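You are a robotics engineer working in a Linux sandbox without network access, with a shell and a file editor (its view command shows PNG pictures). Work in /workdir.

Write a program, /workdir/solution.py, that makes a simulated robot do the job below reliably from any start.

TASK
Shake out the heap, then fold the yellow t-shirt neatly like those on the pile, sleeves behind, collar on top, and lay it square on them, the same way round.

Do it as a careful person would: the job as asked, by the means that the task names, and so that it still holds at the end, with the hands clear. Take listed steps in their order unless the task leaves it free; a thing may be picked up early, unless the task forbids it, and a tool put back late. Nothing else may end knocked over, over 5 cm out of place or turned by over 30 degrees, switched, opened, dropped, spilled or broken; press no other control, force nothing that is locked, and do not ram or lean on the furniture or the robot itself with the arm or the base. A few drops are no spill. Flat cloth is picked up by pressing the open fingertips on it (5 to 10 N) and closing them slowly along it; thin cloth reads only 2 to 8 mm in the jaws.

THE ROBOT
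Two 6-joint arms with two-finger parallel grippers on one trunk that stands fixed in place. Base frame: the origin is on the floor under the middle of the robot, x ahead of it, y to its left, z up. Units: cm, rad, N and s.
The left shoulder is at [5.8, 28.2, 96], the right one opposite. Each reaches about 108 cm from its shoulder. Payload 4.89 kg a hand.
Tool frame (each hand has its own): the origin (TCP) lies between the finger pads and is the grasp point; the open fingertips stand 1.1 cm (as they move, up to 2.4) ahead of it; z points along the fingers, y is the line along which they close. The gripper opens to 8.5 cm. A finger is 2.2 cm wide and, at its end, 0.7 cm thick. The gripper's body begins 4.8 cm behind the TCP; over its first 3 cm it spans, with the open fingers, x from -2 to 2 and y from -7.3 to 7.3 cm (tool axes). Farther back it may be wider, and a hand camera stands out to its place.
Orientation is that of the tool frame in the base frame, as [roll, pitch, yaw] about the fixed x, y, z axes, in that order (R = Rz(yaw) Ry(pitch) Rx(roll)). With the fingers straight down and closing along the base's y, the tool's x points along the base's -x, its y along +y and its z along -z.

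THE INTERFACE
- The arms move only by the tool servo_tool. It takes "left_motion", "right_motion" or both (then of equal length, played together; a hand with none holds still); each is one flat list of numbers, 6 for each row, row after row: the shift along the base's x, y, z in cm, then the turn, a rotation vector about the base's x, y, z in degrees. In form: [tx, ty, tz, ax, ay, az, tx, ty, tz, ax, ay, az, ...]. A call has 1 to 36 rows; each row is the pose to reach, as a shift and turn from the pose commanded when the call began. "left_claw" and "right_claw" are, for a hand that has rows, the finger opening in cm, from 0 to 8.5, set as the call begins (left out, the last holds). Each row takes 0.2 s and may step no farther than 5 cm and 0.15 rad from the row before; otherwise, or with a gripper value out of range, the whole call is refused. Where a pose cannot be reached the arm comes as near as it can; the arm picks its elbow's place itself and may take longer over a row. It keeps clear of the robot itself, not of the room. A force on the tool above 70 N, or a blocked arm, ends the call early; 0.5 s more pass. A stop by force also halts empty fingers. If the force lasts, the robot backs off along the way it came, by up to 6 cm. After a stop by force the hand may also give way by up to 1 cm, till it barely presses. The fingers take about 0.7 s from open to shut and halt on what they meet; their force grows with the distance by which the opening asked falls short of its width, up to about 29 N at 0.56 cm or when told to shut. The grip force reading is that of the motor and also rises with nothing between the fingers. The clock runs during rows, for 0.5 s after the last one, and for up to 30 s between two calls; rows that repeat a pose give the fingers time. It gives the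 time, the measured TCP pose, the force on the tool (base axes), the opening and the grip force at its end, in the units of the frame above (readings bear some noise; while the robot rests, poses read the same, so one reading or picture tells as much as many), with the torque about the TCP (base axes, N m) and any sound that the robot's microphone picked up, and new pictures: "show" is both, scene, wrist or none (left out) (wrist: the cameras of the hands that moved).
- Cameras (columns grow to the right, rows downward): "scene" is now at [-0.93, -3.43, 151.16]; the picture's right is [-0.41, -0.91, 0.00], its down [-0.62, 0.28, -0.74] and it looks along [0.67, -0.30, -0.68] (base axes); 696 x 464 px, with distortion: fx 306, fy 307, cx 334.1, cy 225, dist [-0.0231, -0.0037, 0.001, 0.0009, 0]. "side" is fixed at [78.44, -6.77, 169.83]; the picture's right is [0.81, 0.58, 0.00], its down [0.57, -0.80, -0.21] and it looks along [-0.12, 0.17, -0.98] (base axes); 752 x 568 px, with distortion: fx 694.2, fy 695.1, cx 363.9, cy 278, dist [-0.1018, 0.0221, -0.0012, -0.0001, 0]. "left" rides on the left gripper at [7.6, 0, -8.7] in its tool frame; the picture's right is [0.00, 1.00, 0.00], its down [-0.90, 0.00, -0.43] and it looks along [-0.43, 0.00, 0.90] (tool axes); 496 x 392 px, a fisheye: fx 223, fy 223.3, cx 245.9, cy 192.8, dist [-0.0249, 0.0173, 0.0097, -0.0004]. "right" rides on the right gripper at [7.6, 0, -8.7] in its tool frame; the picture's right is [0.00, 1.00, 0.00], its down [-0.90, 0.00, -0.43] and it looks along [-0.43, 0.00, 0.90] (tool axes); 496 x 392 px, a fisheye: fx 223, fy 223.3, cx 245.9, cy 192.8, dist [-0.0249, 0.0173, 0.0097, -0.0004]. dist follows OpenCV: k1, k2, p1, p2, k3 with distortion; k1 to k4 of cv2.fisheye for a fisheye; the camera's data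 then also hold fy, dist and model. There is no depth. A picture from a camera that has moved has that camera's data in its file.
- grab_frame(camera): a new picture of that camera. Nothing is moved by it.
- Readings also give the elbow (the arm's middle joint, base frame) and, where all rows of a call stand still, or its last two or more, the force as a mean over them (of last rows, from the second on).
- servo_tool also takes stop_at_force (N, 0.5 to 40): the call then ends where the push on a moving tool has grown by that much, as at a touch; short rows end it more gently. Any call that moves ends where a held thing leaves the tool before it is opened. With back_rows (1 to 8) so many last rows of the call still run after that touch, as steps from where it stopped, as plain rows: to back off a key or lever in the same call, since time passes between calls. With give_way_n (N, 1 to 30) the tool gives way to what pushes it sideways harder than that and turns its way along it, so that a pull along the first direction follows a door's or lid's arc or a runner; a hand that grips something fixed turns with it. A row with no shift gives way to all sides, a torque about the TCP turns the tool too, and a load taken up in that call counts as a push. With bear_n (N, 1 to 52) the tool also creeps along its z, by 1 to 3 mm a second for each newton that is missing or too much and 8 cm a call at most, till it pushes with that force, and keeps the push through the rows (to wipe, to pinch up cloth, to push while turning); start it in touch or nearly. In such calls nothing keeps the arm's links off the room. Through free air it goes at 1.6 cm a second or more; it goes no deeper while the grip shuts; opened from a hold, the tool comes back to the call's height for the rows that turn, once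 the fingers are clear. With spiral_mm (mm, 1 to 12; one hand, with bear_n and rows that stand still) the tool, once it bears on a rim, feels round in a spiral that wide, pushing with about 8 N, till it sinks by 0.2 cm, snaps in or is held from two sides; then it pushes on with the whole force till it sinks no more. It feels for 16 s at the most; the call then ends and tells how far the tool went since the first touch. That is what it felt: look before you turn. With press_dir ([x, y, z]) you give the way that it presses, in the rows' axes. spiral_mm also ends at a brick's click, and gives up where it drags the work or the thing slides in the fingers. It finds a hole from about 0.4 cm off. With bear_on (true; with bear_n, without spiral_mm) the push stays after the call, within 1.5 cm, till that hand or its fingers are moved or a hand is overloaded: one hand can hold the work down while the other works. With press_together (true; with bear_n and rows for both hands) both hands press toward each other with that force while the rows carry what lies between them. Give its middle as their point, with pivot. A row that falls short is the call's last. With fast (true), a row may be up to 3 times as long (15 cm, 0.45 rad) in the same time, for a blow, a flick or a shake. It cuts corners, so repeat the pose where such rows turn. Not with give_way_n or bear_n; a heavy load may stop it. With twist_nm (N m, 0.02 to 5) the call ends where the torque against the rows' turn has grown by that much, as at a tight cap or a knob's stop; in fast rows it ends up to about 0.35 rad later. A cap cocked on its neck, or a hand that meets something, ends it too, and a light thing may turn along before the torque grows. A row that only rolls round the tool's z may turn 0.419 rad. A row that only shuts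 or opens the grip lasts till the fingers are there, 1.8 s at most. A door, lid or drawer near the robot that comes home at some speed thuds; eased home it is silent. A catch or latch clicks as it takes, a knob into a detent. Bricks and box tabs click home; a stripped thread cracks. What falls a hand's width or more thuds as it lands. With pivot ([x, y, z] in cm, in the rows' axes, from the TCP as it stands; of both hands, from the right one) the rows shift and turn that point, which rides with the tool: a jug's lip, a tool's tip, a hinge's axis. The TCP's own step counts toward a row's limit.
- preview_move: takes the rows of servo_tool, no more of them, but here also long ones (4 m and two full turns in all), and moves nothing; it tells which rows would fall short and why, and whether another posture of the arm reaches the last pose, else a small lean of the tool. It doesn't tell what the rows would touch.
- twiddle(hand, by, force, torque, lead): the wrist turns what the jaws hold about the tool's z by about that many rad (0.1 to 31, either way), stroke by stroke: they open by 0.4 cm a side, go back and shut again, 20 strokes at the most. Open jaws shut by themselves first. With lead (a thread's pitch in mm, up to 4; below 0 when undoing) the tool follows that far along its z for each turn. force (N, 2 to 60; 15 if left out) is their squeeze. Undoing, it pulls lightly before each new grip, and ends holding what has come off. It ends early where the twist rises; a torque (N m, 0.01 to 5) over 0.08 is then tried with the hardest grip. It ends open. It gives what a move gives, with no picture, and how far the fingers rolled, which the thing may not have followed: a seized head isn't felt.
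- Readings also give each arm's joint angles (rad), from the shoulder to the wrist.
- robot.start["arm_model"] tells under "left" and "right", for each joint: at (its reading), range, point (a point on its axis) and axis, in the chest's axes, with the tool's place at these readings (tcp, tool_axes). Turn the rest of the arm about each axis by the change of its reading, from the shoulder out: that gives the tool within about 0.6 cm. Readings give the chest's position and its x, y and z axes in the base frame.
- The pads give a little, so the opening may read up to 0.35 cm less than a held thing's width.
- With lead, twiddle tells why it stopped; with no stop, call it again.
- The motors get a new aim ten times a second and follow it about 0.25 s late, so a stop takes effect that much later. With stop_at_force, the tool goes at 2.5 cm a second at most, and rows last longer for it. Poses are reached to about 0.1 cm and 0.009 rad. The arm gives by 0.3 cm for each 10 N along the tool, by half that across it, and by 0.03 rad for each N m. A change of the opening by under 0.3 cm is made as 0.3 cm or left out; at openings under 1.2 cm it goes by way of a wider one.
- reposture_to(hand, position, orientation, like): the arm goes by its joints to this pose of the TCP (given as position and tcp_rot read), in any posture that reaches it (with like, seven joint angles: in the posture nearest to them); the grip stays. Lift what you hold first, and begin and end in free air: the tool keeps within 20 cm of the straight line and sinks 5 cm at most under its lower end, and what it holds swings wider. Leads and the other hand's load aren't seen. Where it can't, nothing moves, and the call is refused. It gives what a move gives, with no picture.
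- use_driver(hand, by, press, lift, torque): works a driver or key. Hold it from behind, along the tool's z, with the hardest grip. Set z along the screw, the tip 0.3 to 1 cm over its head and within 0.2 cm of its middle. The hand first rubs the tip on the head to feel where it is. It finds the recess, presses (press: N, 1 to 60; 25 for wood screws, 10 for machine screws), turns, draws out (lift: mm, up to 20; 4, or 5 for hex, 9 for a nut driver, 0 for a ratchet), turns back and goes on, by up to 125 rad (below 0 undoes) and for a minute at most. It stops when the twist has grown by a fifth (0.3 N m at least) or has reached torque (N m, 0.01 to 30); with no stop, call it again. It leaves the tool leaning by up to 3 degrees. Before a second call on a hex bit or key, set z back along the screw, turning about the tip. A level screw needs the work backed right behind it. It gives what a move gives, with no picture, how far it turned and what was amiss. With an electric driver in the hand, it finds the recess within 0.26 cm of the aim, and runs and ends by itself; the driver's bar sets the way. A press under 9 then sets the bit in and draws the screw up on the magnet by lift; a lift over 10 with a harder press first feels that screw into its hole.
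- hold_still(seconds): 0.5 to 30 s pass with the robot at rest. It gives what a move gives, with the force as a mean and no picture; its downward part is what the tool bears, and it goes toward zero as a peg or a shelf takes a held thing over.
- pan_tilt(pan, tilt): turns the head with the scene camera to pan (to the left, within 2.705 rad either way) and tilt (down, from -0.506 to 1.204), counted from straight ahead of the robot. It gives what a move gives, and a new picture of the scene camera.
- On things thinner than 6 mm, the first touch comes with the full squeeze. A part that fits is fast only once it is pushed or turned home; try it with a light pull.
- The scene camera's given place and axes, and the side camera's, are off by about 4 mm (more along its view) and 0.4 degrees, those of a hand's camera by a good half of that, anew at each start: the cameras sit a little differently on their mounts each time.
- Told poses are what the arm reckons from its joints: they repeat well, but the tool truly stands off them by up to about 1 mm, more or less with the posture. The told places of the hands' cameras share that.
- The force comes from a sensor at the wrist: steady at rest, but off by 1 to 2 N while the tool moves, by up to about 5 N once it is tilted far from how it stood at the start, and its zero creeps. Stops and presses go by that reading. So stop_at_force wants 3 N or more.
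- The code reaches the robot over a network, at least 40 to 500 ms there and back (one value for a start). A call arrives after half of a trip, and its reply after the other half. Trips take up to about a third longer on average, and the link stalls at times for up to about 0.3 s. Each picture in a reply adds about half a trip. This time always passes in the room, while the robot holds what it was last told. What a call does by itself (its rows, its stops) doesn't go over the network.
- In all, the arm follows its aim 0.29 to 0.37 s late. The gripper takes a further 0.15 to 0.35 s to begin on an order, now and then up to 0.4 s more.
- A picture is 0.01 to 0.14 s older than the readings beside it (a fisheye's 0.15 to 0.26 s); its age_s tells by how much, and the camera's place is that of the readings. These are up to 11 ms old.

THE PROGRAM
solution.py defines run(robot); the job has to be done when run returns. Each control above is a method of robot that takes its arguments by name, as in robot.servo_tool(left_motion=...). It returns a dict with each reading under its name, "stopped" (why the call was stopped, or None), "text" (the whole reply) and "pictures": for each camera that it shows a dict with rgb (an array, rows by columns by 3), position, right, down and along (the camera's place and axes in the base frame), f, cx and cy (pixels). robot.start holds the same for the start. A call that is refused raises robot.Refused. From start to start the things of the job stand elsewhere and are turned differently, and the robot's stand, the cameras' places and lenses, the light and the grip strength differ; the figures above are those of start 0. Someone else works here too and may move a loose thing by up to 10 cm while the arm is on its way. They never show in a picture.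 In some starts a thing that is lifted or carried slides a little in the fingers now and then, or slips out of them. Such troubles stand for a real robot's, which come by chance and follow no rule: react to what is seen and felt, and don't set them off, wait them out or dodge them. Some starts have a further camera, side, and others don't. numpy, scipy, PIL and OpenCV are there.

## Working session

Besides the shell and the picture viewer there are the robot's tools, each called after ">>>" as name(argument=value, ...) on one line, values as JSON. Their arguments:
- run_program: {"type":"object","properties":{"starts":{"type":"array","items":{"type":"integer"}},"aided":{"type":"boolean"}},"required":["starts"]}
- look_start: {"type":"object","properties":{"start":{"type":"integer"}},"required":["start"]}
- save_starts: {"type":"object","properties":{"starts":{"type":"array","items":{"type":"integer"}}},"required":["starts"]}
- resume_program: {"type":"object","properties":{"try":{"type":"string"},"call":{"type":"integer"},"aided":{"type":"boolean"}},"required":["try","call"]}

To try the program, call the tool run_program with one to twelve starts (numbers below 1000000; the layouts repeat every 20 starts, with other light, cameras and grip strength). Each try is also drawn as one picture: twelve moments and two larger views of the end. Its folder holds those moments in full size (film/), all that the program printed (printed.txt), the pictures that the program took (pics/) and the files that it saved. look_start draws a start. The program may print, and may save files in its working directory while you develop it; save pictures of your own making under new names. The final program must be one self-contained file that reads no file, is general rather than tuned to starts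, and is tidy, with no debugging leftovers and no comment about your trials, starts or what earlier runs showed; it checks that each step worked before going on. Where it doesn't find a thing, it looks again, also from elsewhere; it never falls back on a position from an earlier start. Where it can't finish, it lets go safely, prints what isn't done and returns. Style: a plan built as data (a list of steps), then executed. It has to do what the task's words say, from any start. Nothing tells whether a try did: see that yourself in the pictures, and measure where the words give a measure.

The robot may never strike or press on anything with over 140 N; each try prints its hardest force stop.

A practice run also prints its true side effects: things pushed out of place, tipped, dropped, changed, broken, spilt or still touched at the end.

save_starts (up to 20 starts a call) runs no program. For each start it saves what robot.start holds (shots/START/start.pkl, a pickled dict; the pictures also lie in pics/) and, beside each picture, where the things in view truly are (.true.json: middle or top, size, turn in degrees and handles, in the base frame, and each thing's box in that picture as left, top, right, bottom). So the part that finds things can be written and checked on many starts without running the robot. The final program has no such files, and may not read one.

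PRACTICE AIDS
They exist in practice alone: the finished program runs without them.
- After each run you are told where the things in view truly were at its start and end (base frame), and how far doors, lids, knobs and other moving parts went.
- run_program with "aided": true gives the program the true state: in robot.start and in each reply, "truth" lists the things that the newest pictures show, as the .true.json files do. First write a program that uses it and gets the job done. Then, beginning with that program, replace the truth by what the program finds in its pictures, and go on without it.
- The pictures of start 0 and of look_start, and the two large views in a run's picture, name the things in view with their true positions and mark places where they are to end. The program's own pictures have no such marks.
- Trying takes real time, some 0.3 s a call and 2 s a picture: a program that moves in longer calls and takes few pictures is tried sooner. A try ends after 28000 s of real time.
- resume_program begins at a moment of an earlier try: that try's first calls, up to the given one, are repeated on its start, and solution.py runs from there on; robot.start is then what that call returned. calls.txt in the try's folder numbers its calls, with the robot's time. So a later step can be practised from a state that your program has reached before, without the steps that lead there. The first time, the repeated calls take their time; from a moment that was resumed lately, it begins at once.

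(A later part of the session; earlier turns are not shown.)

View /workdir/tmp/dry.png

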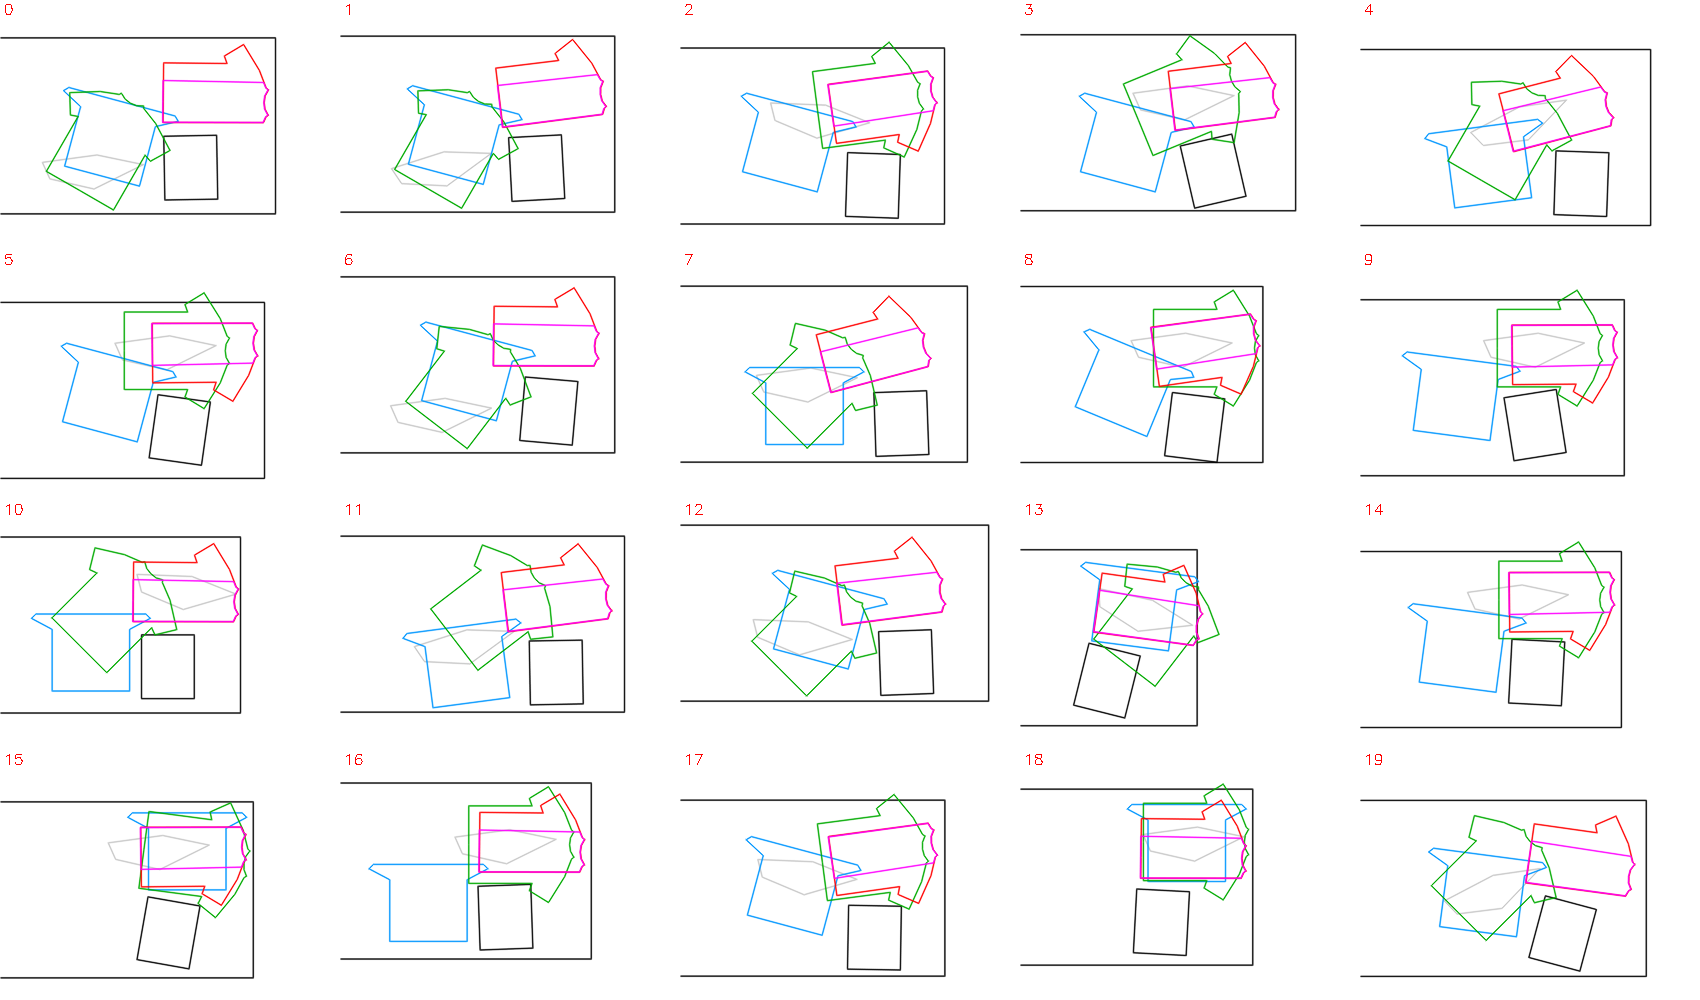

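```bash
cd /workdir; ls; wc -l src/*; cat devrun.py; cat devx.py
```

```text
__pycache__
cam.py
dev.py
devres.py
devrun.py
devx.py
exp.py
fake.py
layouts.json
mont.py
pics
plc.py
runs
shots
solution.py
src
src_009
src_015
src_016
src_old
start0
tab.py
tmp
   88 src/a_head.py
  351 src/b_arm.py
  120 src/c_cam.py
  134 src/d_fit.py
  226 src/e_see.py
  311 src/f_act.py
  290 src/g_job.py
 1520 total
CAP=385
class Stop(Exception): pass
def run(robot):
    spy=Spy(robot); k=start_no(); cnt=[0]
    def save(kind,sight):
        cnt[0]+=1; n='%02d_%s'%(cnt[0],kind); im=sight.image.clip(0,255).astype(np.uint8)[...,::-1].copy(); im[~sight.seen]//=2
        pickle.dump(dict(picture=sight.picture,truth=spy.truth,corner=sight.grid.corner,size=sight.grid.size,scale=sight.grid.scale,height=sight.height,room=vars(job.room)|{'board':vars(job.room.board)},call=spy.n),open(n+'.pkl','wb'))
        cv2.putText(im,'%d %s #%d'%(k,n,spy.n),(3,14),0,.45,(255,255,255),1)
        return n,im
    def px(g,P): return tuple(int(v) for v in g.cells(np.asarray(P,float))[::-1])
    _choose=Job.choose
    def choose(self,shirt):
        if shirt:
            n,im=save('look',shirt.sight); g=shirt.grid
            log(f'LOOK {n} area {shirt.area:.0f} print {shirt.print} yaw {shirt.print_yaw} size {shirt.size:.1f} skirt {shirt.skirt_miss:.2f}',*([[np.round(x,1).tolist() for x in shirt.edge(s)] for s in SIDES] if shirt.front else []))
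            if shirt.front: cv2.line(im,px(g,shirt.front.out([0,0])),px(g,shirt.front.out([0,shirt.size])),(0,160,0),1,cv2.LINE_AA)
            cv2.imwrite(n+'.png',im)
        else: log('LOOK none')
        if spy.q['t']>CAP: raise Stop()
        r=_choose(self,shirt); number,move,way=r
        log('STEP','ABCDEF'[number],'pts',move.points.round(1).tolist(),'marks',np.round(move.marks,1).tolist(),'pinch',{h:p.round().tolist() for h,p in way.pinches.items()},'centre',way.centre.round(),'angle',round(way.angle),'span',round(way.span,1))
        if shirt:
            for p in move.points: cv2.circle(im,px(g,p),3,(255,0,0),1,cv2.LINE_AA)
            cv2.putText(im,'ABCDEF'[number],(3,34),0,.7,(255,255,255),2); cv2.imwrite(n+'.png',im)
        return r
    Job.choose=choose
    _pic=Eyes.picture; last=[]
    def pic(self,hand): last.append(_pic(self,hand)); return last[-1]
    Eyes.picture=pic
    _vp=Eyes.view_pile
    def vp(self,rise,margin,*places):
        r=_vp(self,rise,margin,*places); room=self.body.room
        for p in last[-len(places):]:
            s=Sight(Grid(room.board.origin,24,8),p,room.pile_top+rise); n,im=save('pile',s)
            for t,c in ((r,(0,0,255)),(job.model,(0,160,0))):
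                if t: cv2.polylines(im,[np.array([px(s.grid,p) for p in room.board.out(t.bounds.mean(0)+box(t.bounds[1]-t.bounds[0]))])],True,c,1,cv2.LINE_AA)
            cv2.imwrite(n+'.png',im)
        log('PILE',rise,'bounds',r.bounds.round(1).tolist(),'bulk',r.bulk.round(1).tolist(),'mark',r.mark if r.mark is None else r.mark.round(1),'board',room.board.origin.round(1),round(room.board.yaw,1),room.board_size.round(1),'top',round(room.pile_top,1),round(room.height,1)); return r
    Eyes.view_pile=vp
    def pat(self):
        body=self.body; yaw=self.pile.yaw
        pts={'left':self.pile.out([-6.3,-8.5]),'right':self.pile.out([6.3,-8.5])}
        for hand in HANDS:
            best=None
            for flip in (0,180):
                az=body.arms[hand].azimuth(pts[hand]); poses,c=self.hands.pinches({hand:pts[hand]+(2 if hand=='right' else -2)*-self.pile.axes[0]},{hand:az+wrap(yaw+flip-az)},self.room.pile_top-self.room.height+2.0)
                if best is None or c<best[1]: best=poses,c
            poses=best[0]
            body.transit(body.above(poses,8.0),claw=5.0); body.go([body.above(poses,2.0)],step=3.0)
            body.nudge(poses,rows=12,bear_n=7.0,press_dir=[0,0,-1])
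            body.go([body.above(body.poses([hand]),8.0)])
    _lw=Job.lies_well
    def lw(self):
        r=_lw(self); o=np.array([[-1],[1]])
        log('LIES',r,'beyond',(o*(self.result.bounds-self.model.bounds)).round(1).tolist(),'jut',(o*(self.result.bounds-self.result.bulk)).round(1).tolist()); log('TRUE',spy.shirt())
        if self.layings==1 and k%2==0 and spy.q['t']<CAP:
            pat(self); r=_lw(self); log('PATTED',r,spy.shirt())
        if self.layings==1 and spy.q['t']<CAP-25 and r: log('FORCED redo'); return False
        return r
    Job.lies_well=lw
    _rec=Job.recover
    def rec(self):
        log('RECOVER',sys.exc_info()[1]); return _rec(self)
    Job.recover=rec
    _lay=Hands.lay
    def lay(self,move,way):
        if not move.stacked: return _lay(self,move,way)
        keys=self.laying(move,way)
        self.body.go(keys[:1],step=1.3*move.pace,rest=2,show='wrist'); self.check_grip(way.pinches)
        self.body.go(keys[1:3],step=move.pace,show='wrist') if k%3==0 else None
        self.body.go(keys[3 if k%3==0 else 1:],step=move.pace); self.let_go(way.pinches,move.opening)
    Hands.lay=lay
    job=Job(spy)
    try:
        r=job.work(); log('RESULT',r); print('RESULT',r)
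    except Stop: log('CAPPED'); print('CAPPED')
    except Exception as e:
        log(traceback.format_exc()); print('ERR',repr(e))
    log('END t',spy.q['t'],[t for t in spy.truth or [] if 'shirt' in t['name']])
import time,os,json,pickle,sys,traceback
src=''.join(open('/workdir/src/'+f).read() for f in sorted(os.listdir('/workdir/src')) if f.endswith('.py'))
if os.path.basename(os.getcwd())[:1].isdigit(): open('core.py','w').write(src)
exec(compile(src,'core.py','exec'))
LAY=json.load(open('/workdir/layouts.json'))
def log(*a):
    with open('log.txt','a') as f: print(*a,file=f)
def start_no(): return int(''.join(c for c in os.getcwd().split('start')[-1].split('_')[0] if c.isdigit()))
def yl(r):
    _,y,z=Rotation.from_euler('xyz',r).as_matrix().T; t=np.degrees(np.arccos(np.clip(-z[2],-1,1)))*unit(z[:2]); y=Rotation.from_rotvec([*across(t),0],degrees=True).apply(y)
    return int(wrap(bearing(y)-90)),int(t[0]),int(t[1])
class Spy:
    def __init__(s,robot):
        s._r=robot; s.start=robot.start if 'arm_model' in robot.start else {**robot.start,'arm_model':pickle.load(open(f'/workdir/shots/{start_no()%20}/start.pkl','rb'))['arm_model']}; s.Refused=robot.Refused; s.n=0; s.t0=time.time(); s.truth=robot.start.get('truth'); s.q=robot.start; s.c=time.process_time()
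    def shirt(s):
        x=[t for t in s.truth or [] if t['name']=='yellow t-shirt']; return x[0] if x else None
    def __getattr__(s,name):
        def f(**kw):
            cpu=time.process_time()-s.c; r=getattr(s._r,name)(**kw); s.n+=1
            if 'left_position' in r: s.q=r
            if r.get('truth'): s.truth=r['truth']
            q=s.q; T=s.shirt()
            o={k:(round(v,1) if isinstance(v,float) else v) for k,v in kw.items() if 'motion' not in k and k not in('press_dir','right_claw')}
            log(f"#{s.n} {name[:5]} {max([len(v)//6 for k,v in kw.items() if 'motion' in k]+[0])} {o} c{cpu:.1f} w{time.time()-s.t0:.0f} t{q['t']} {(r['stopped'] or '')[:70]}",*[f"|{h[0]} {np.round(q[h+'_position'],1).tolist()} {yl(q[h+'_tcp_rot'])} F{q[h+'_ft_force']} w{q[h+'_width']}" for h in HANDS if h+'_motion' in kw],
                *[l for l in r['text'].split('\n') if ':' not in l[:22] and not l.startswith(('left joints','right joints')) or 'short' in l][:2])
            if T and r.get('truth') and 'show' in kw: log('      own',T['own_corners'],'neck',T['neck'],'open',T['lies_open'],'top',T['top_z'])
            s.c=time.process_time()
            return r
        return f
def true_room(k):
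    l=LAY[str(k%20)]; return Room(74.0,l['xb']-80,l['xb'],l['ye'],l['ye']+110,Frame([l['px'],l['py']],l['yaw']),np.array([24.,29]),79.0,np.zeros((0,2)))
```

```bash
cd /workdir; cat src/g_job.py
```

```text
# ---------------------------------------------------------------- the job

FOLD = np.array([9.5, 9.1])    # how far from the middle the strip's edges are to lie, at the hem and at the collar
TOP_HALF = 24.0                # from the collar's tips to where the strip is folded
HAND_GAP = 12.6                # between the hands that lift the strip
CONE = np.array([(0, -2), (9, 20), (8, 44), (-9, 44), (-10, 20)])
FLAT = mirrored([(17.6, 0), (17.6, 26), (20, 34), (14, 44), (6, 48)])
MOST_MOVES = 30
MOST_LAYINGS = 4


def trailing(run, drop):
    """The course that lays out cloth which hangs down by `drop` over a distance `run`."""
    return [(run, drop + 1), (run - 3, run - 1), (5, 5.2), (0, 1.2)]


def folding_effort(hands, place):
    """How awkward tucking the sides and lifting the strip are, with the shirt at a place."""
    tucks = [hands.effort(place(np.array([side * 9, 43])), place(np.array([side * 10, 2])), True) for side in SIDES]
    return tucks, hands.effort(place(np.array([-8, 23])), place(np.array([8, 23])))


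def draping(hands, point, closing, **details):
    """One hand lifts the shirt, shakes it and drapes it at full length."""
    def sequel(place):
        return hands.effort(place(np.array([0, 41])), place(np.zeros(2)))

    return Move(np.array([point]), [closing], np.zeros((1, 2)), CONE, trailing(48, 50), 56.0, sequel,
                shake=True, pace=3.5, **details)


def flattening(hands, points, closing, marks, run, **details):
    """Both hands lift the shirt by one end, shake it and lay it face up."""
    def sequel(place):
        tucks, lift = folding_effort(hands, place)
        return 1.5 * np.minimum(*tucks) + 0.2 * lift

    return Move(points, [closing] * 2, marks, FLAT, trailing(run, 45), 52, sequel, stretch=7, shake=True, **details)


def shake_out(job, shirt):
    """One hand takes an end that sticks out of the heap."""
    tips = shirt.tips() + [(corner, -20.0) for corner in shirt.corners()]
    ranked = sorted(tips, key=lambda tip: 0.5 * tip[0][0] - min(tip[1], 2.5))
    ranked = [tip for tip, _ in ranked if job.room.off_pile(tip) > 2.5]
    first = job.missed % max(len(ranked), 1)
    return [draping(job.hands, tip + 1.7 * unit(shirt.centre - tip), bearing(shirt.centre - tip) + 90, cost=40.0 * rank)
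            for rank, tip in enumerate((ranked[first:] + ranked[:first])[:3])]


def spread(job, shirt):
    """Both hands take the ends of the draped shirt, or two corners of a half open one that they did not just hold."""
    corners = shirt.corners()
    if length(corners[0] - corners[1]) < 33:
        return []

    def sequel(place):
        return 0.7 * job.hands.effort(place(np.array([-16, 1])), place(np.array([16, 1])))

    def holding(ends, half, outline, run, drop, cost):
        points, inwards = zip(*(shirt.inset(end, 1.8) for end in ends))
        return Move(np.array(points), np.add(inwards, 90), np.array([(-half, 34), (half, 34)]), mirrored(outline),
                    trailing(run, drop), drop + 8, sequel, stretch=55 - 2 * half, shake=True, cost=cost)

    if shirt.area < 800 and job.tried[1] == job.missed:
        ends = sorted(corners[:2], key=lambda end: -(end - shirt.centre) @ across(shirt.centre))
        return [holding(ends, 25, [(17.6, 0), (17.6, 28), (27, 31), (27, 36)], run, 34, 34 - run) for run in (34, 29)]
    return [holding(ends, 22, [(19, -2), (25, 36)], 36, 42, 0) for ends in itertools.permutations(corners, 2)
            if length(ends[0] - ends[1]) > 15 and length(np.array(ends)[:, None] - job.let_go).min(1).max() > 9]


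def lay_flat(job, shirt):
    """Both hands take the corners of the hem. To turn the shirt over they pinch along the hem, which leaves no lip."""
    if shirt.skirt is None:
        return []
    face = -1 if shirt.print is None and shirt.skirt.into(shirt.outline)[:, 1].max() > 41 else 1
    points = np.array([shirt.inset(corner, 2.4)[0] for corner in shirt.hem_corners(shirt.skirt)])
    marks = np.array([(face * side * 15.8, 1.7) for side in SIDES])
    closing = bearing(points[0] - points[1]) + 90 * (face > 0)
    return [flattening(job.hands, points, closing, marks, run, cost=cost) for run, cost in ((45, 0), (41, 25))]


def tucked(shirt, side):
    """Whether a side of a flat shirt is folded under along a straight line at the right place."""
    line, bulge = shirt.edge(side)
    return bulge < 1.3 and (abs(line - FOLD) < [3.3, 2.1]).all()


def fold_line(shirt, side, distances):
    """Where to pinch near hem and shoulder, as nearly at distances from the middle as there is cloth."""
    spots = []
    for end, level in enumerate((2.4, shirt.size - 4.6)):
        present = side * shirt.extent(shirt.front, level, 0)[int(side > 0)][0]
        aside = side * min(distances[end], present - 1.0)
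        spots.append((aside, shirt.extent(shirt.front, aside, 1)[end][0] + (2.2, -2.4)[end]))
    spots = np.array(spots)
    return spots if spots[0, 1] < 6.5 and spots[1, 1] > shirt.size - 8 and min(side * spots[:, 0]) > 6.0 else None


def tuck_first_side(job, shirt):
    """Lifted along the fold and laid down again, the shirt drags that side and its sleeve under itself."""
    moves = []
    for side in SIDES if shirt.front else ():
        wanted = FOLD - 0.5
        marks = fold_line(shirt, side, wanted)
        if marks is None:
            continue

        def sequel(place, side=side):
            tucks, lift = folding_effort(job.hands, place)
            return tucks[SIDES.index(-side)] + 1.3 * lift

        outline = np.array([(11, 0), (10, 46), (6, 48), (-6, 48), (-22, 39), (-22, 29), (-17.6, 27), (-17.6, 0)])
        course = [(29, 35), (24, 22), (14, 9), (10, 4.5), (5, 3.2), (0, 1.0)]
        cost = 8.0 * (shirt.edge(side)[1] < 1.3) + (wanted - side * marks[:, 0]) @ [10, 30]
        moves.append(Move(shirt.front.out(marks), [shirt.front.yaw + 90] * 2, marks, outline * [side, 1], course, 42.0,
                          sequel, opening=4.8, stretch=5.5, pace=2.6, cost=cost))
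    return moves


def tuck_second_side(job, shirt):
    """The other fold is lifted just enough for its side to swing under."""
    moves = []
    for side in SIDES if shirt.front else ():
        wanted = FOLD - [0.7, 0.3] * (shirt.edge(-side)[0] - FOLD) + 0.1
        line, bulge = shirt.edge(side)
        spots = fold_line(shirt, side, wanted)
        if tucked(shirt, -side) and (line - wanted).max() + bulge > 2.0 and spots is not None:
            outline = mirrored([(FOLD[0], 0), (FOLD[1], SHIRT_LENGTH)])
            course = [(4.0, 6), (14.8, 15.0), (12.0, 8.7), (9.0, 4.5), (4.3, 3.2), (0, 1.0)]
            moves.append(Move(shirt.front.out(spots), [shirt.front.yaw + 90] * 2, spots - [1.1 * side, 0], outline,
                              course, target=shirt.front, opening=3.8, slide=tuple(-1.7 * side * shirt.front.axes[0]),
                              stretch=2.0, pace=2.2))
    return moves


def fold_onto_pile(job, shirt):
    """Lifted by its middle, the strip folds in half; it is trailed onto the pile with the chest up."""
    if not (shirt.front and all(tucked(shirt, side) for side in SIDES)):
        return []
    left, right = (shirt.edge(side)[0] for side in (-1, 1))
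    excess = left + right - 2 * FOLD
    if excess.max() > 2.6 or excess.min() < -2.0 or abs(left - right)[1] > 3.0:
        return []
    job.measure_pile()
    hem, collar = shirt.front.out(np.column_stack([(right - left) / 2, [0, shirt.size]]))
    strip = Frame(collar - TOP_HALF * unit(collar - hem), bearing(collar - hem))
    marks = np.array([(-HAND_GAP / 2, 0), (HAND_GAP / 2, 0)])
    rise = job.room.pile_top - job.room.height
    course = [(back, height + rise) for back, height in ((24.5, 25), (22, 20), (13, 12), (4.5, 4.8), (0, 1.9))]
    return [Move(strip.out(marks), [strip.yaw] * 2, marks, box([20, 24]) + [0, 9], course, 26 + rise,
                 target=Frame(job.pile.out([0, -8.2]), job.pile.yaw), opening=5.0, stacked=True, pace=2.3)]


def take_back_by_shoulders(job):
    """A shirt that has come to lie badly on the pile is lifted off by its shoulders and laid flat."""
    if job.result is None:
        return []
    across_it, up = job.pile.into(job.room.board.out(job.result.bounds)).T
    marks = np.array([(-7.5, 44.0), (7.5, 44.0)])
    points = job.pile.out(marks + [across_it.mean(), up.max() - SHIRT_LENGTH])
    return [flattening(job.hands, points, job.pile.yaw, marks, 45, level=job.room.pile_top - job.room.height + 0.8)]


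def take_back(job):
    """One hand takes the shirt off the pile, each time by another spot."""
    room = job.room
    spot = np.roll([(6, 5), (0, -6), (-6, 5)], job.missed, 0)[0]
    return [draping(job.hands, room.board.out(spot), room.board.yaw + turn, level=room.pile_top - room.height + 0.8)
            for turn in (0, 90)]


@dataclass
class Step:
    name: str
    moves: object           # the moves that would do this step; none if the shirt is not ready for it
    tries: int              # how often it is tried before the job goes back to an earlier step
    off_pile: object = None  # the moves that do it if the shirt lies on the pile


PLAN = [
    Step("shake out the heap", shake_out, MOST_MOVES, take_back),
    Step("spread the shirt", spread, 5),
    Step("lay it flat, face up", lay_flat, 3, take_back_by_shoulders),
    Step("fold one side and its sleeve behind", tuck_first_side, 4),
    Step("fold the other side behind", tuck_second_side, 2),
    Step("fold it in half onto the pile", fold_onto_pile, 3),
]


class Job:
    """Works through the plan: after each move a look at the shirt tells which step it is ready for."""

    def __init__(self, robot):
        self.body = Body(robot)
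        self.eyes = Eyes(self.body)
        self.room = self.hands = self.pile = self.model = self.result = None
        self.tried = [0] * len(PLAN)
        self.reached = self.missed = self.layings = 0
        self.let_go = None

    def begin(self):
        """Finds the table, the pile and the heap."""
        sights = self.eyes.find_room()
        self.room, self.hands = self.body.room, Hands(self.body, self.eyes)
        found = [(sight.grid, self.eyes.cloth_in(sight)) for sight in sights]
        middles = [grid.points[mask].mean(0) for grid, mask in found if mask is not None]
        return (np.median(middles, 0) if middles else self.room.board.origin + [30, 0]) + box([32, 32])

    def measure_pile(self):
        """Finds the middle of the pile's top shirt and which way its collar points."""
        self.model = self.eyes.view_pile(-0.6, 0.5, (0, 0))
        middle, board = self.model.bounds.mean(0), self.room.board
        turned = self.model.mark is not None and self.model.mark[1] > middle[1]
        self.pile = Frame(board.out(middle), board.yaw + 180 * turned)

    def choose(self, shirt):
        """The latest step of the plan that the shirt is ready for and that the arms can do."""
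        if shirt is None and self.let_go is None:
            raise Setback("the heap is not to be seen")
        for number, step in reversed(list(enumerate(PLAN[:1] if self.let_go is None else PLAN))):
            if self.tried[number] < step.tries and (shirt or step.off_pile):
                choice = self.hands.plan(step.moves(self, shirt) if shirt else step.off_pile(self))
                if choice:
                    return number, *choice
        raise Setback("the shirt is out of reach")

    def recover(self):
        """After a setback the hands let go; cloth that still hangs from one is draped on the table first."""
        body, hands, outline = self.body, self.hands, None
        hanging = [hand for hand in hands.held() if body.pose(hand)[2] > self.room.height + 12][:1]
        hands.let_go([hand for hand in HANDS if hand not in hanging and body.width(hand) < 6.0], 4.0)
        for hand in hanging:
            pose = body.pose(hand)
            move = draping(hands, pose[:2], pose[3] + 90)
            marks = {hand: move.marks[0]}
            way = Way({hand: pose}, marks, *hands.places(move, marks)[0][1:], 0.0)
            outline, self.let_go, self.tried[1:] = way.place().out(move.outline), way.ends(), [0] * (len(PLAN) - 1)
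            try:
                body.transit(hands.lifting(move, way)[-1])
                hands.lay(move, way)
            except Setback:
                hands.let_go([hand], 4.0)
        return outline

    def lies_well(self):
        """Whether the shirt lies square within the pile's edges, with nothing sticking out and its print like theirs."""
        corners = self.room.board.into(self.pile.out([(-9, 7), (9, 7)]))
        model, top = self.model, self.eyes.view_pile(1.5, 12, *corners)
        self.result, outward = top, np.array([[-1], [1]])
        beyond, jutting = outward * (top.bounds - model.bounds), outward * (top.bounds - top.bulk)
        if top.mark is None or (model.mark is not None and length(top.mark - model.mark) > 4.0):
            return False
        return (beyond < [2.4, 2.9]).all() and (beyond.sum(0) < [3.0, 3.8]).all() and (jutting < [1.5, 2.2]).all()

    def work(self):
        outline = self.begin()
        for _ in range(MOST_MOVES):
            try:
                shirt = self.eyes.find_shirt(outline)
                outline = spaced(shirt.outline, 6.0) if shirt else outline
                self.reached, move, way = self.choose(shirt)
                self.tried[self.reached:] = [self.tried[self.reached] + 1] + [0] * (len(PLAN) - self.reached - 1)
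                way = self.hands.make(shirt, move, way)
                self.missed, self.let_go, outline = 0, way.ends(), way.place().out(move.outline)
                if self.reached == len(PLAN) - 1:
                    self.tried, self.layings = [0] * len(PLAN), self.layings + 1
                    if self.lies_well():
                        return True
                    if self.layings == MOST_LAYINGS:
                        break
            except Setback as setback:
                print(f"{PLAN[self.reached].name}: {setback}")
                self.missed += 1
                draped = self.recover()
                outline = outline if draped is None else draped
                if self.missed > 5:
                    break
        return False


def run(robot):
    job = Job(robot)
    try:
        if job.work():
            return
    except Setback as setback:
        print(setback)
    print("Not done:", "; ".join(step.name for step in PLAN[job.reached:]))
```

```bash
cd /workdir; cat src/f_act.py
```

```text
# ---------------------------------------------------------------- handling cloth

PRESS = 7.0      # N on the open fingertips
HOLDING = 0.12   # the least opening with cloth in the fingers
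STACK = 0.52     # the least opening with all layers of a folded strip in them
TIPS = 2.8       # how high the TCP is when the fingertips touch


def middle_of(marks):
    return np.mean(list(marks.values()), 0)


def line_of(marks):
    return marks["left"] - marks["right"] if len(marks) == 2 else 1e-6 * heading(0.0)


@dataclass
class Move:
    """Pinching the cloth, lifting it and laying it down so that it takes the shape of a model."""
    points: np.ndarray        # where to pinch
    closings: list            # the headings along which the fingers close
    marks: np.ndarray         # the same points in the model
    outline: np.ndarray       # the model's outline
    course: list              # the hands' way down: how far back over the cloth, and how high
    carry: float = 0.0        # the height at which it hangs free; none if part of it stays on the table
    sequel: object = None     # how awkward the next move is, given a map from the model to the table
    target: Frame = None      # where the model is to lie, if that is not left free
    level: float = 0.0        # how high above the table the cloth lies
    opening: float = 4.0
    stacked: bool = False     # whether the layers under the top one must be in the fingers too
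    slide: tuple = (0.0, 0.0)  # shift of the hands while they close
    stretch: float = 0.0      # how much wider than the marks the hands go: till taut, if the cloth hangs free
    shake: bool = False
    pace: float = 3.3         # cm a row while laying
    cost: float = 0.0


@dataclass
class Way:
    """How a move is made."""
    pinches: dict        # the hands' poses as they take the cloth
    marks: dict          # what they hold, in the model
    centre: np.ndarray   # where they end
    angle: float         # the heading from the right hand to the left one there
    span: float          # their distance

    def ends(self):
        return self.centre + np.outer([0.5, -0.5], self.span * heading(self.angle))

    def place(self):
        """Where the model comes to lie."""
        turn = Frame([0, 0], self.angle - bearing(line_of(self.marks)) + 90)
        return Frame(self.centre - turn.out(middle_of(self.marks)), turn.yaw)

    def trail(self, move):
        """The direction in which the cloth trails from the hands' line."""
        inward = np.mean(move.outline, 0) - middle_of(self.marks)
        return np.sign(across(line_of(self.marks)) @ inward) * across(heading(self.angle))


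class Hands:
    """Plans and makes moves."""

    def __init__(self, body, eyes):
        self.body, self.eyes, self.room = body, eyes, body.room
        self.touches = []

    def strain(self, hand, points, height, most_lean):
        """The cost of taking a hand to points: a little for leaning, much for being out of reach."""
        reach = [self.body.arms[hand].reach(points, self.room.height + TIPS + height, lean) for lean in (0, most_lean)]
        wall = points[..., 0] - self.room.back + 5.5
        crowding = sum((32 - length(points - arm.base[:2])).clip(0) for other, arm in self.body.arms.items() if other != hand)
        return 8 / (height + 10) * (1 - reach[0]).clip(0) + 10 * (np.maximum(1 - reach[1], wall)).clip(0) + crowding

    def crossing(self, left, right):
        """The cost of one hand standing in the way of the other arm."""
        cost = 0.0
        for arm, own, other in zip(self.body.arms.values(), (left, right), (right, left)):
            off = 90 + wrap(arm.side * (bearing(other - own) - arm.azimuth(own)) + 90)
            cost = cost + 0.04 * (60 - off).clip(0) + 0.6 * (22 - off).clip(0)
        return cost

    def effort(self, left, right, either_way=False):
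        """How awkward it is to pinch at two points."""
        cost = self.strain("left", left, 0, 42) + self.strain("right", right, 0, 42) + self.crossing(left, right)
        return np.minimum(cost, self.effort(right, left)) if either_way else cost

    def places(self, move, marks, angles=None):
        """Where the hands can end a move: cost, their centre, and the heading from the right to the left one."""
        room, middle, along = self.room, middle_of(marks), bearing(line_of(marks))
        if move.target is not None:
            return [(0.0, move.target.out(middle), 90 + wrap(move.target.yaw + along - 180))]
        if angles is None:
            angles = np.arange(-22.5, 203, 7.5) if len(marks) == 2 else np.arange(-180, 180, 10.0)
        centres = lattice(np.arange(room.front + 2, room.back - 5, 2.0), np.arange(room.right + 2, room.left, 2.0))
        centres = centres[np.min([self.strain(hand, centres, 0, 60) for hand in marks], 0) < 40]
        grid = Grid([room.back - 40, room.right + 70], 130, 1)
        things, edges = room.off_things(grid.points), room.inside(grid.points)
        rim = spaced(move.outline, 3.5)
        outline = np.vstack([rim, (rim[::4] + rim.mean(0)) / 2])
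        found = []
        for angle in angles:
            way = Way({}, marks, np.zeros(2), angle, 0.0)
            place, (back, height) = way.place(), move.course[0]
            ends = {hand: centres + place.out(mark) for hand, mark in marks.items()}
            cost = sum(self.strain(hand, end, 2, 60) + self.strain(hand, end + back * way.trail(move), height, 80)
                       + 15 * (-room.inside(end)).clip(0) for hand, end in ends.items())
            cost += 0.5 * self.crossing(ends["left"], ends["right"]) if len(marks) == 2 else 0.0
            best = np.argsort(cost)[:700]
            cost, spots = cost[best], centres[best]
            cells = grid.cells(spots[:, None] + place.out(outline)).round().astype(int).clip(0, grid.size - 1)
            gap, over = things[cells[..., 0], cells[..., 1]].min(1), (2 - edges[cells[..., 0], cells[..., 1]]).clip(0)
            cost += np.interp(gap, [-20, 0.5, 3.5, 8], [200, 12, 1.5, 0])
            cost += np.interp(over.mean(1), [0, 0.8, 2, 20], [0, 8, 60, 2000]) + 0.8 * over.max(1)
            if move.sequel:
                cost += move.sequel(lambda point: spots + place.out(point))
            found += [(cost[k], spots[k], angle) for k in np.argsort(cost)[[0, 6]]]
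        return sorted(found, key=lambda place: place[0])[:8]

    def pinches(self, points, yaws, level):
        """Poses whose fingertips touch points, and what they cost in lean and twist."""
        body, height = self.body, self.room.height + level + TIPS + 0.1
        poses = body.stances({hand: [*point, height] for hand, point in points.items()}, yaws, 1.2, level=True)
        for pose in poses.values():
            pose[:2] -= 1.6 * np.sin(np.radians(length(pose[4:]))) * unit(pose[4:])
        cost = sum(0.12 * abs(pose[3] - yaws[hand]) + 0.06 * length(pose[4:]) for hand, pose in poses.items())
        return poses, cost + 20 * max(-body.course_margin([body.above(poses, 9), poses]), 0)

    def grasps(self, move):
        """Which hand can take which point and how it is turned: marks, poses and cost."""
        count = len(move.points)
        for hands in itertools.permutations(HANDS, count):
            points = dict(zip(hands, self.room.onto_table(move.points)))
            if sum(self.strain(hand, point, 0, 48) for hand, point in points.items()) > 60:
                continue
            azimuths = {hand: self.body.arms[hand].azimuth(point) for hand, point in points.items()}
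            choices = []
            for flips in itertools.product((90, -90), repeat=count):
                yaws = {hand: azimuths[hand] + wrap(closing + flip - azimuths[hand])
                        for hand, closing, flip in zip(hands, move.closings, flips)}
                poses, cost = self.pinches(points, yaws, move.level)
                if cost < 40:
                    choices.append((poses, cost))
            if choices:
                yield dict(zip(hands, np.asarray(move.marks, float))), choices

    @staticmethod
    def line(poses):
        """The centre of the hands and the heading from the right one to the left."""
        places = [pose[:2] for pose in poses.values()]
        if len(poses) == 1:
            return places[0], next(iter(poses.values()))[3]
        return np.mean(places, 0), 90 + wrap(bearing(poses["left"][:2] - poses["right"][:2]) - 90)

    def holding(self, way, centre, angle, height, span):
        """The poses of the hands that hold the cloth, each turned with their line as far as it can."""
        turn = angle - self.line(way.pinches)[1]
        points = {hand: [*(centre + self.body.arms[hand].side * span / 2 * heading(angle)),
                         self.room.height + TIPS + height] for hand in way.pinches}
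        yaws = {hand: pose[3] + turn for hand, pose in way.pinches.items()}
        return self.body.stances(points, yaws, 0.4 if height > 15 else 0.9)

    def lifting(self, move, way):
        """Key poses from the pinch to where the cloth hangs free, over the place that it is to take."""
        if not move.carry:
            return []
        centre, angle = self.line(way.pinches)
        span = 2 * length(next(iter(way.pinches.values()))[:2] - centre)
        back = move.course[0][0] * (0.6 if move.shake or move.stretch else 1.0)
        shift = way.centre + back * way.trail(move) - centre
        first = next((share for share in (0.0, 0.25, 0.5) if all(self.body.arms[hand].reach(
            pose[:2] + share * shift, pose[2] + move.carry, 50) > 0 for hand, pose in way.pinches.items())), 0.7)
        stages = [(0.1 * first, 0.0, move.level + 7.0), (first, 0.0, 0.9 * move.carry)]
        stages += [(first + (1 - first) * share, share, move.carry)
                   for share in np.linspace(0, 1, int(abs(way.angle - angle) / 25) + 2)[1:]]
        return [self.holding(way, centre + moved * shift, angle + turned * (way.angle - angle), height, span)
                for moved, turned, height in stages]

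    def laying(self, move, way):
        return [self.holding(way, way.centre + back * way.trail(move), way.angle, height, way.span)
                for back, height in move.course]

    def margin(self, move, way, *before):
        """The least room that the arms have from some key poses on, till they have laid the cloth and left it."""
        keys = [*before, *self.laying(move, way)]
        return self.body.course_margin([*keys, self.body.above(keys[-1], 9.0)])

    def make_room(self, move, way):
        """Chooses the end of a move anew, if the hands' real distance leaves no room for them there."""
        if self.margin(move, way) > -0.6:
            return way
        middle, scale = middle_of(way.marks), way.span / length(line_of(way.marks))
        marks = {hand: middle + scale * (mark - middle) for hand, mark in way.marks.items()}
        ways = [(cost, replace(way, centre=centre, angle=angle))
                for cost, centre, angle in self.places(move, marks, way.angle + np.arange(-15, 16, 7.5))]
        return min(ways, key=lambda trial: trial[0] + 25 * max(-self.margin(move, trial[1]), 0))[1]

    def plan(self, moves):
        """The easiest of some moves and the way to make it, or None if the arms can make none."""
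        options = []
        for move in moves:
            for marks, choices in self.grasps(move):
                for (cost, centre, angle), (poses, strain) in itertools.product(self.places(move, marks), choices):
                    turn = angle - self.line(poses)[1]
                    for hand, pose in poses.items():
                        arm = self.body.arms[hand]
                        roll = max(abs(pose[3] - arm.azimuth(pose)), abs(pose[3] + turn - arm.azimuth(centre)))
                        strain += 0.01 * roll + 0.15 * max(roll - 130, 0)
                    way = Way(poses, marks, centre, angle, length(line_of(marks)))
                    options.append((move.cost + cost + strain + 0.015 * abs(turn), move, way))
        best = None
        for cost, move, way in sorted(options, key=lambda option: option[0])[:14]:
            if best is not None and cost > best[0] - 1:
                break
            margin = self.margin(move, way, way.pinches, *self.lifting(move, way))
            cost += 25 * max(-margin, 0)
            if margin > -1.2 and (best is None or cost < best[0]):
                best = cost, move, way
        return best and best[1:]

    def pinch(self, move, poses, force):
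        """From just above, presses the open fingertips on the cloth and closes them along it."""
        body, room = self.body, self.room
        bias = np.mean([body.state[hand + "_ft_force"][2] for hand in poses])
        press = dict(bear_n=float(np.clip(force + bias, 3, 12)), press_dir=[0, 0, -1])
        known = self.touches and not move.level
        body.go([body.above(poses, 0.0 if known else 1.4)], step=3.2)
        body.nudge(poses, rows=2 if known else 8, **press)
        body.nudge(poses, move.slide if any(move.slide) else 0.3 * heading(move.closings[0]), rows=6, claw=0.0, **press)
        felt = [body.pose(hand)[2] - TIPS for hand in poses if body.state[hand + "_ft_force"][2] - bias > 3]
        self.touches += [height for height in felt if abs(height - room.height) < 1.5]
        if self.touches:
            height = np.percentile(self.touches, 30) - 0.1
            room.pile_top += height - room.height
            room.height = height

    def bite_deeper(self, move, poses):
        """Lifted a little, the pinched cloth draws the layers under it into a ridge; the fingers take that anew."""
        body = self.body
        for bite, rise in enumerate((3.0, 1.7)):
            body.go([body.above(poses, rise)], step=1.5)
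            if bite and min(body.width(hand) for hand in poses) > STACK:
                return
            body.nudge(poses, claw=move.opening - 0.5)
            self.pinch(move, poses, PRESS - 2)

    def held(self):
        return [hand for hand in HANDS if HOLDING < self.body.width(hand) < 2.0]

    def check_grip(self, hands):
        if set(hands) - set(self.held()):
            raise Setback("the cloth is not in the fingers")

    def pull_taut(self, most):
        """Moves the hands apart till the cloth between them is taut; gives the distance to keep."""
        body = self.body
        poses = body.poses()
        line = poses["left"][:2] - poses["right"][:2]
        shift = max(most - length(line), 1.0) / 2 * np.array([*unit(line), 0, 0, 0, 0])
        keys = {hand: [body.arms[hand].least_lean(pose + body.arms[hand].side * shift)] for hand, pose in poses.items()}
        body.play(body.route(keys, step=max(length(shift) / 35, 0.45)), stop_at_force=3.5)
        return length(body.pose("left")[:2] - body.pose("right")[:2]) - 1.0

    def shake(self, hands):
        poses = self.body.poses(hands)
        centre, angle = self.line(poses)
        way = across(heading(angle)) if len(poses) == 2 else unit(centre)
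        swing = np.array([*(-6.0 * np.sign(way @ centre) * way), -3.5, 0, 0, 0])
        beats = np.array([1, 2, 1, 0, 1, 2, 1, 0, 1, 0, 0])[:, None]
        for size in (1.0, 0.5):
            rows = {hand: pose + size * beats * swing for hand, pose in poses.items()}
            if self.body.margin(rows) > -0.5:
                self.body.play(rows, fast=True)
                return

    def let_go(self, hands, opening):
        if hands:
            self.body.nudge(hands, claw=opening)
            with suppress(Setback):
                self.body.go([self.body.above(self.body.poses(hands), 9.0)])

    def lay(self, move, way):
        keys = self.laying(move, way)
        if move.carry:
            self.body.go(keys[:1], step=1.3 * move.pace, rest=2)
            self.check_grip(way.pinches)
        self.body.go(keys[bool(move.carry):], step=move.pace)
        self.let_go(way.pinches, move.opening)

    def make(self, shirt, move, way):
        """Makes a move, checking that the cloth is where it was seen and is in the fingers; gives the way taken."""
        body, hands = self.body, list(way.pinches)
        body.transit(body.above(way.pinches, 9.0), claw=move.opening, rest=1, show="wrist")
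        if shirt and not all(self.eyes.still_there(shirt, hand, pose[:2]) for hand, pose in way.pinches.items()):
            raise Setback("the shirt has been moved")
        self.pinch(move, way.pinches, PRESS)
        if move.stacked:
            self.bite_deeper(move, way.pinches)
        self.check_grip(hands)
        if move.carry:
            body.go(self.lifting(move, way), step=1.35 * move.pace)
            self.check_grip(hands)
        way = replace(way, span=way.span + move.stretch)
        if move.stretch and move.carry:
            way = self.make_room(move, replace(way, span=self.pull_taut(way.span)))
        if move.shake:
            self.shake(hands)
            self.check_grip(hands)
        self.lay(move, way)
        return way
```

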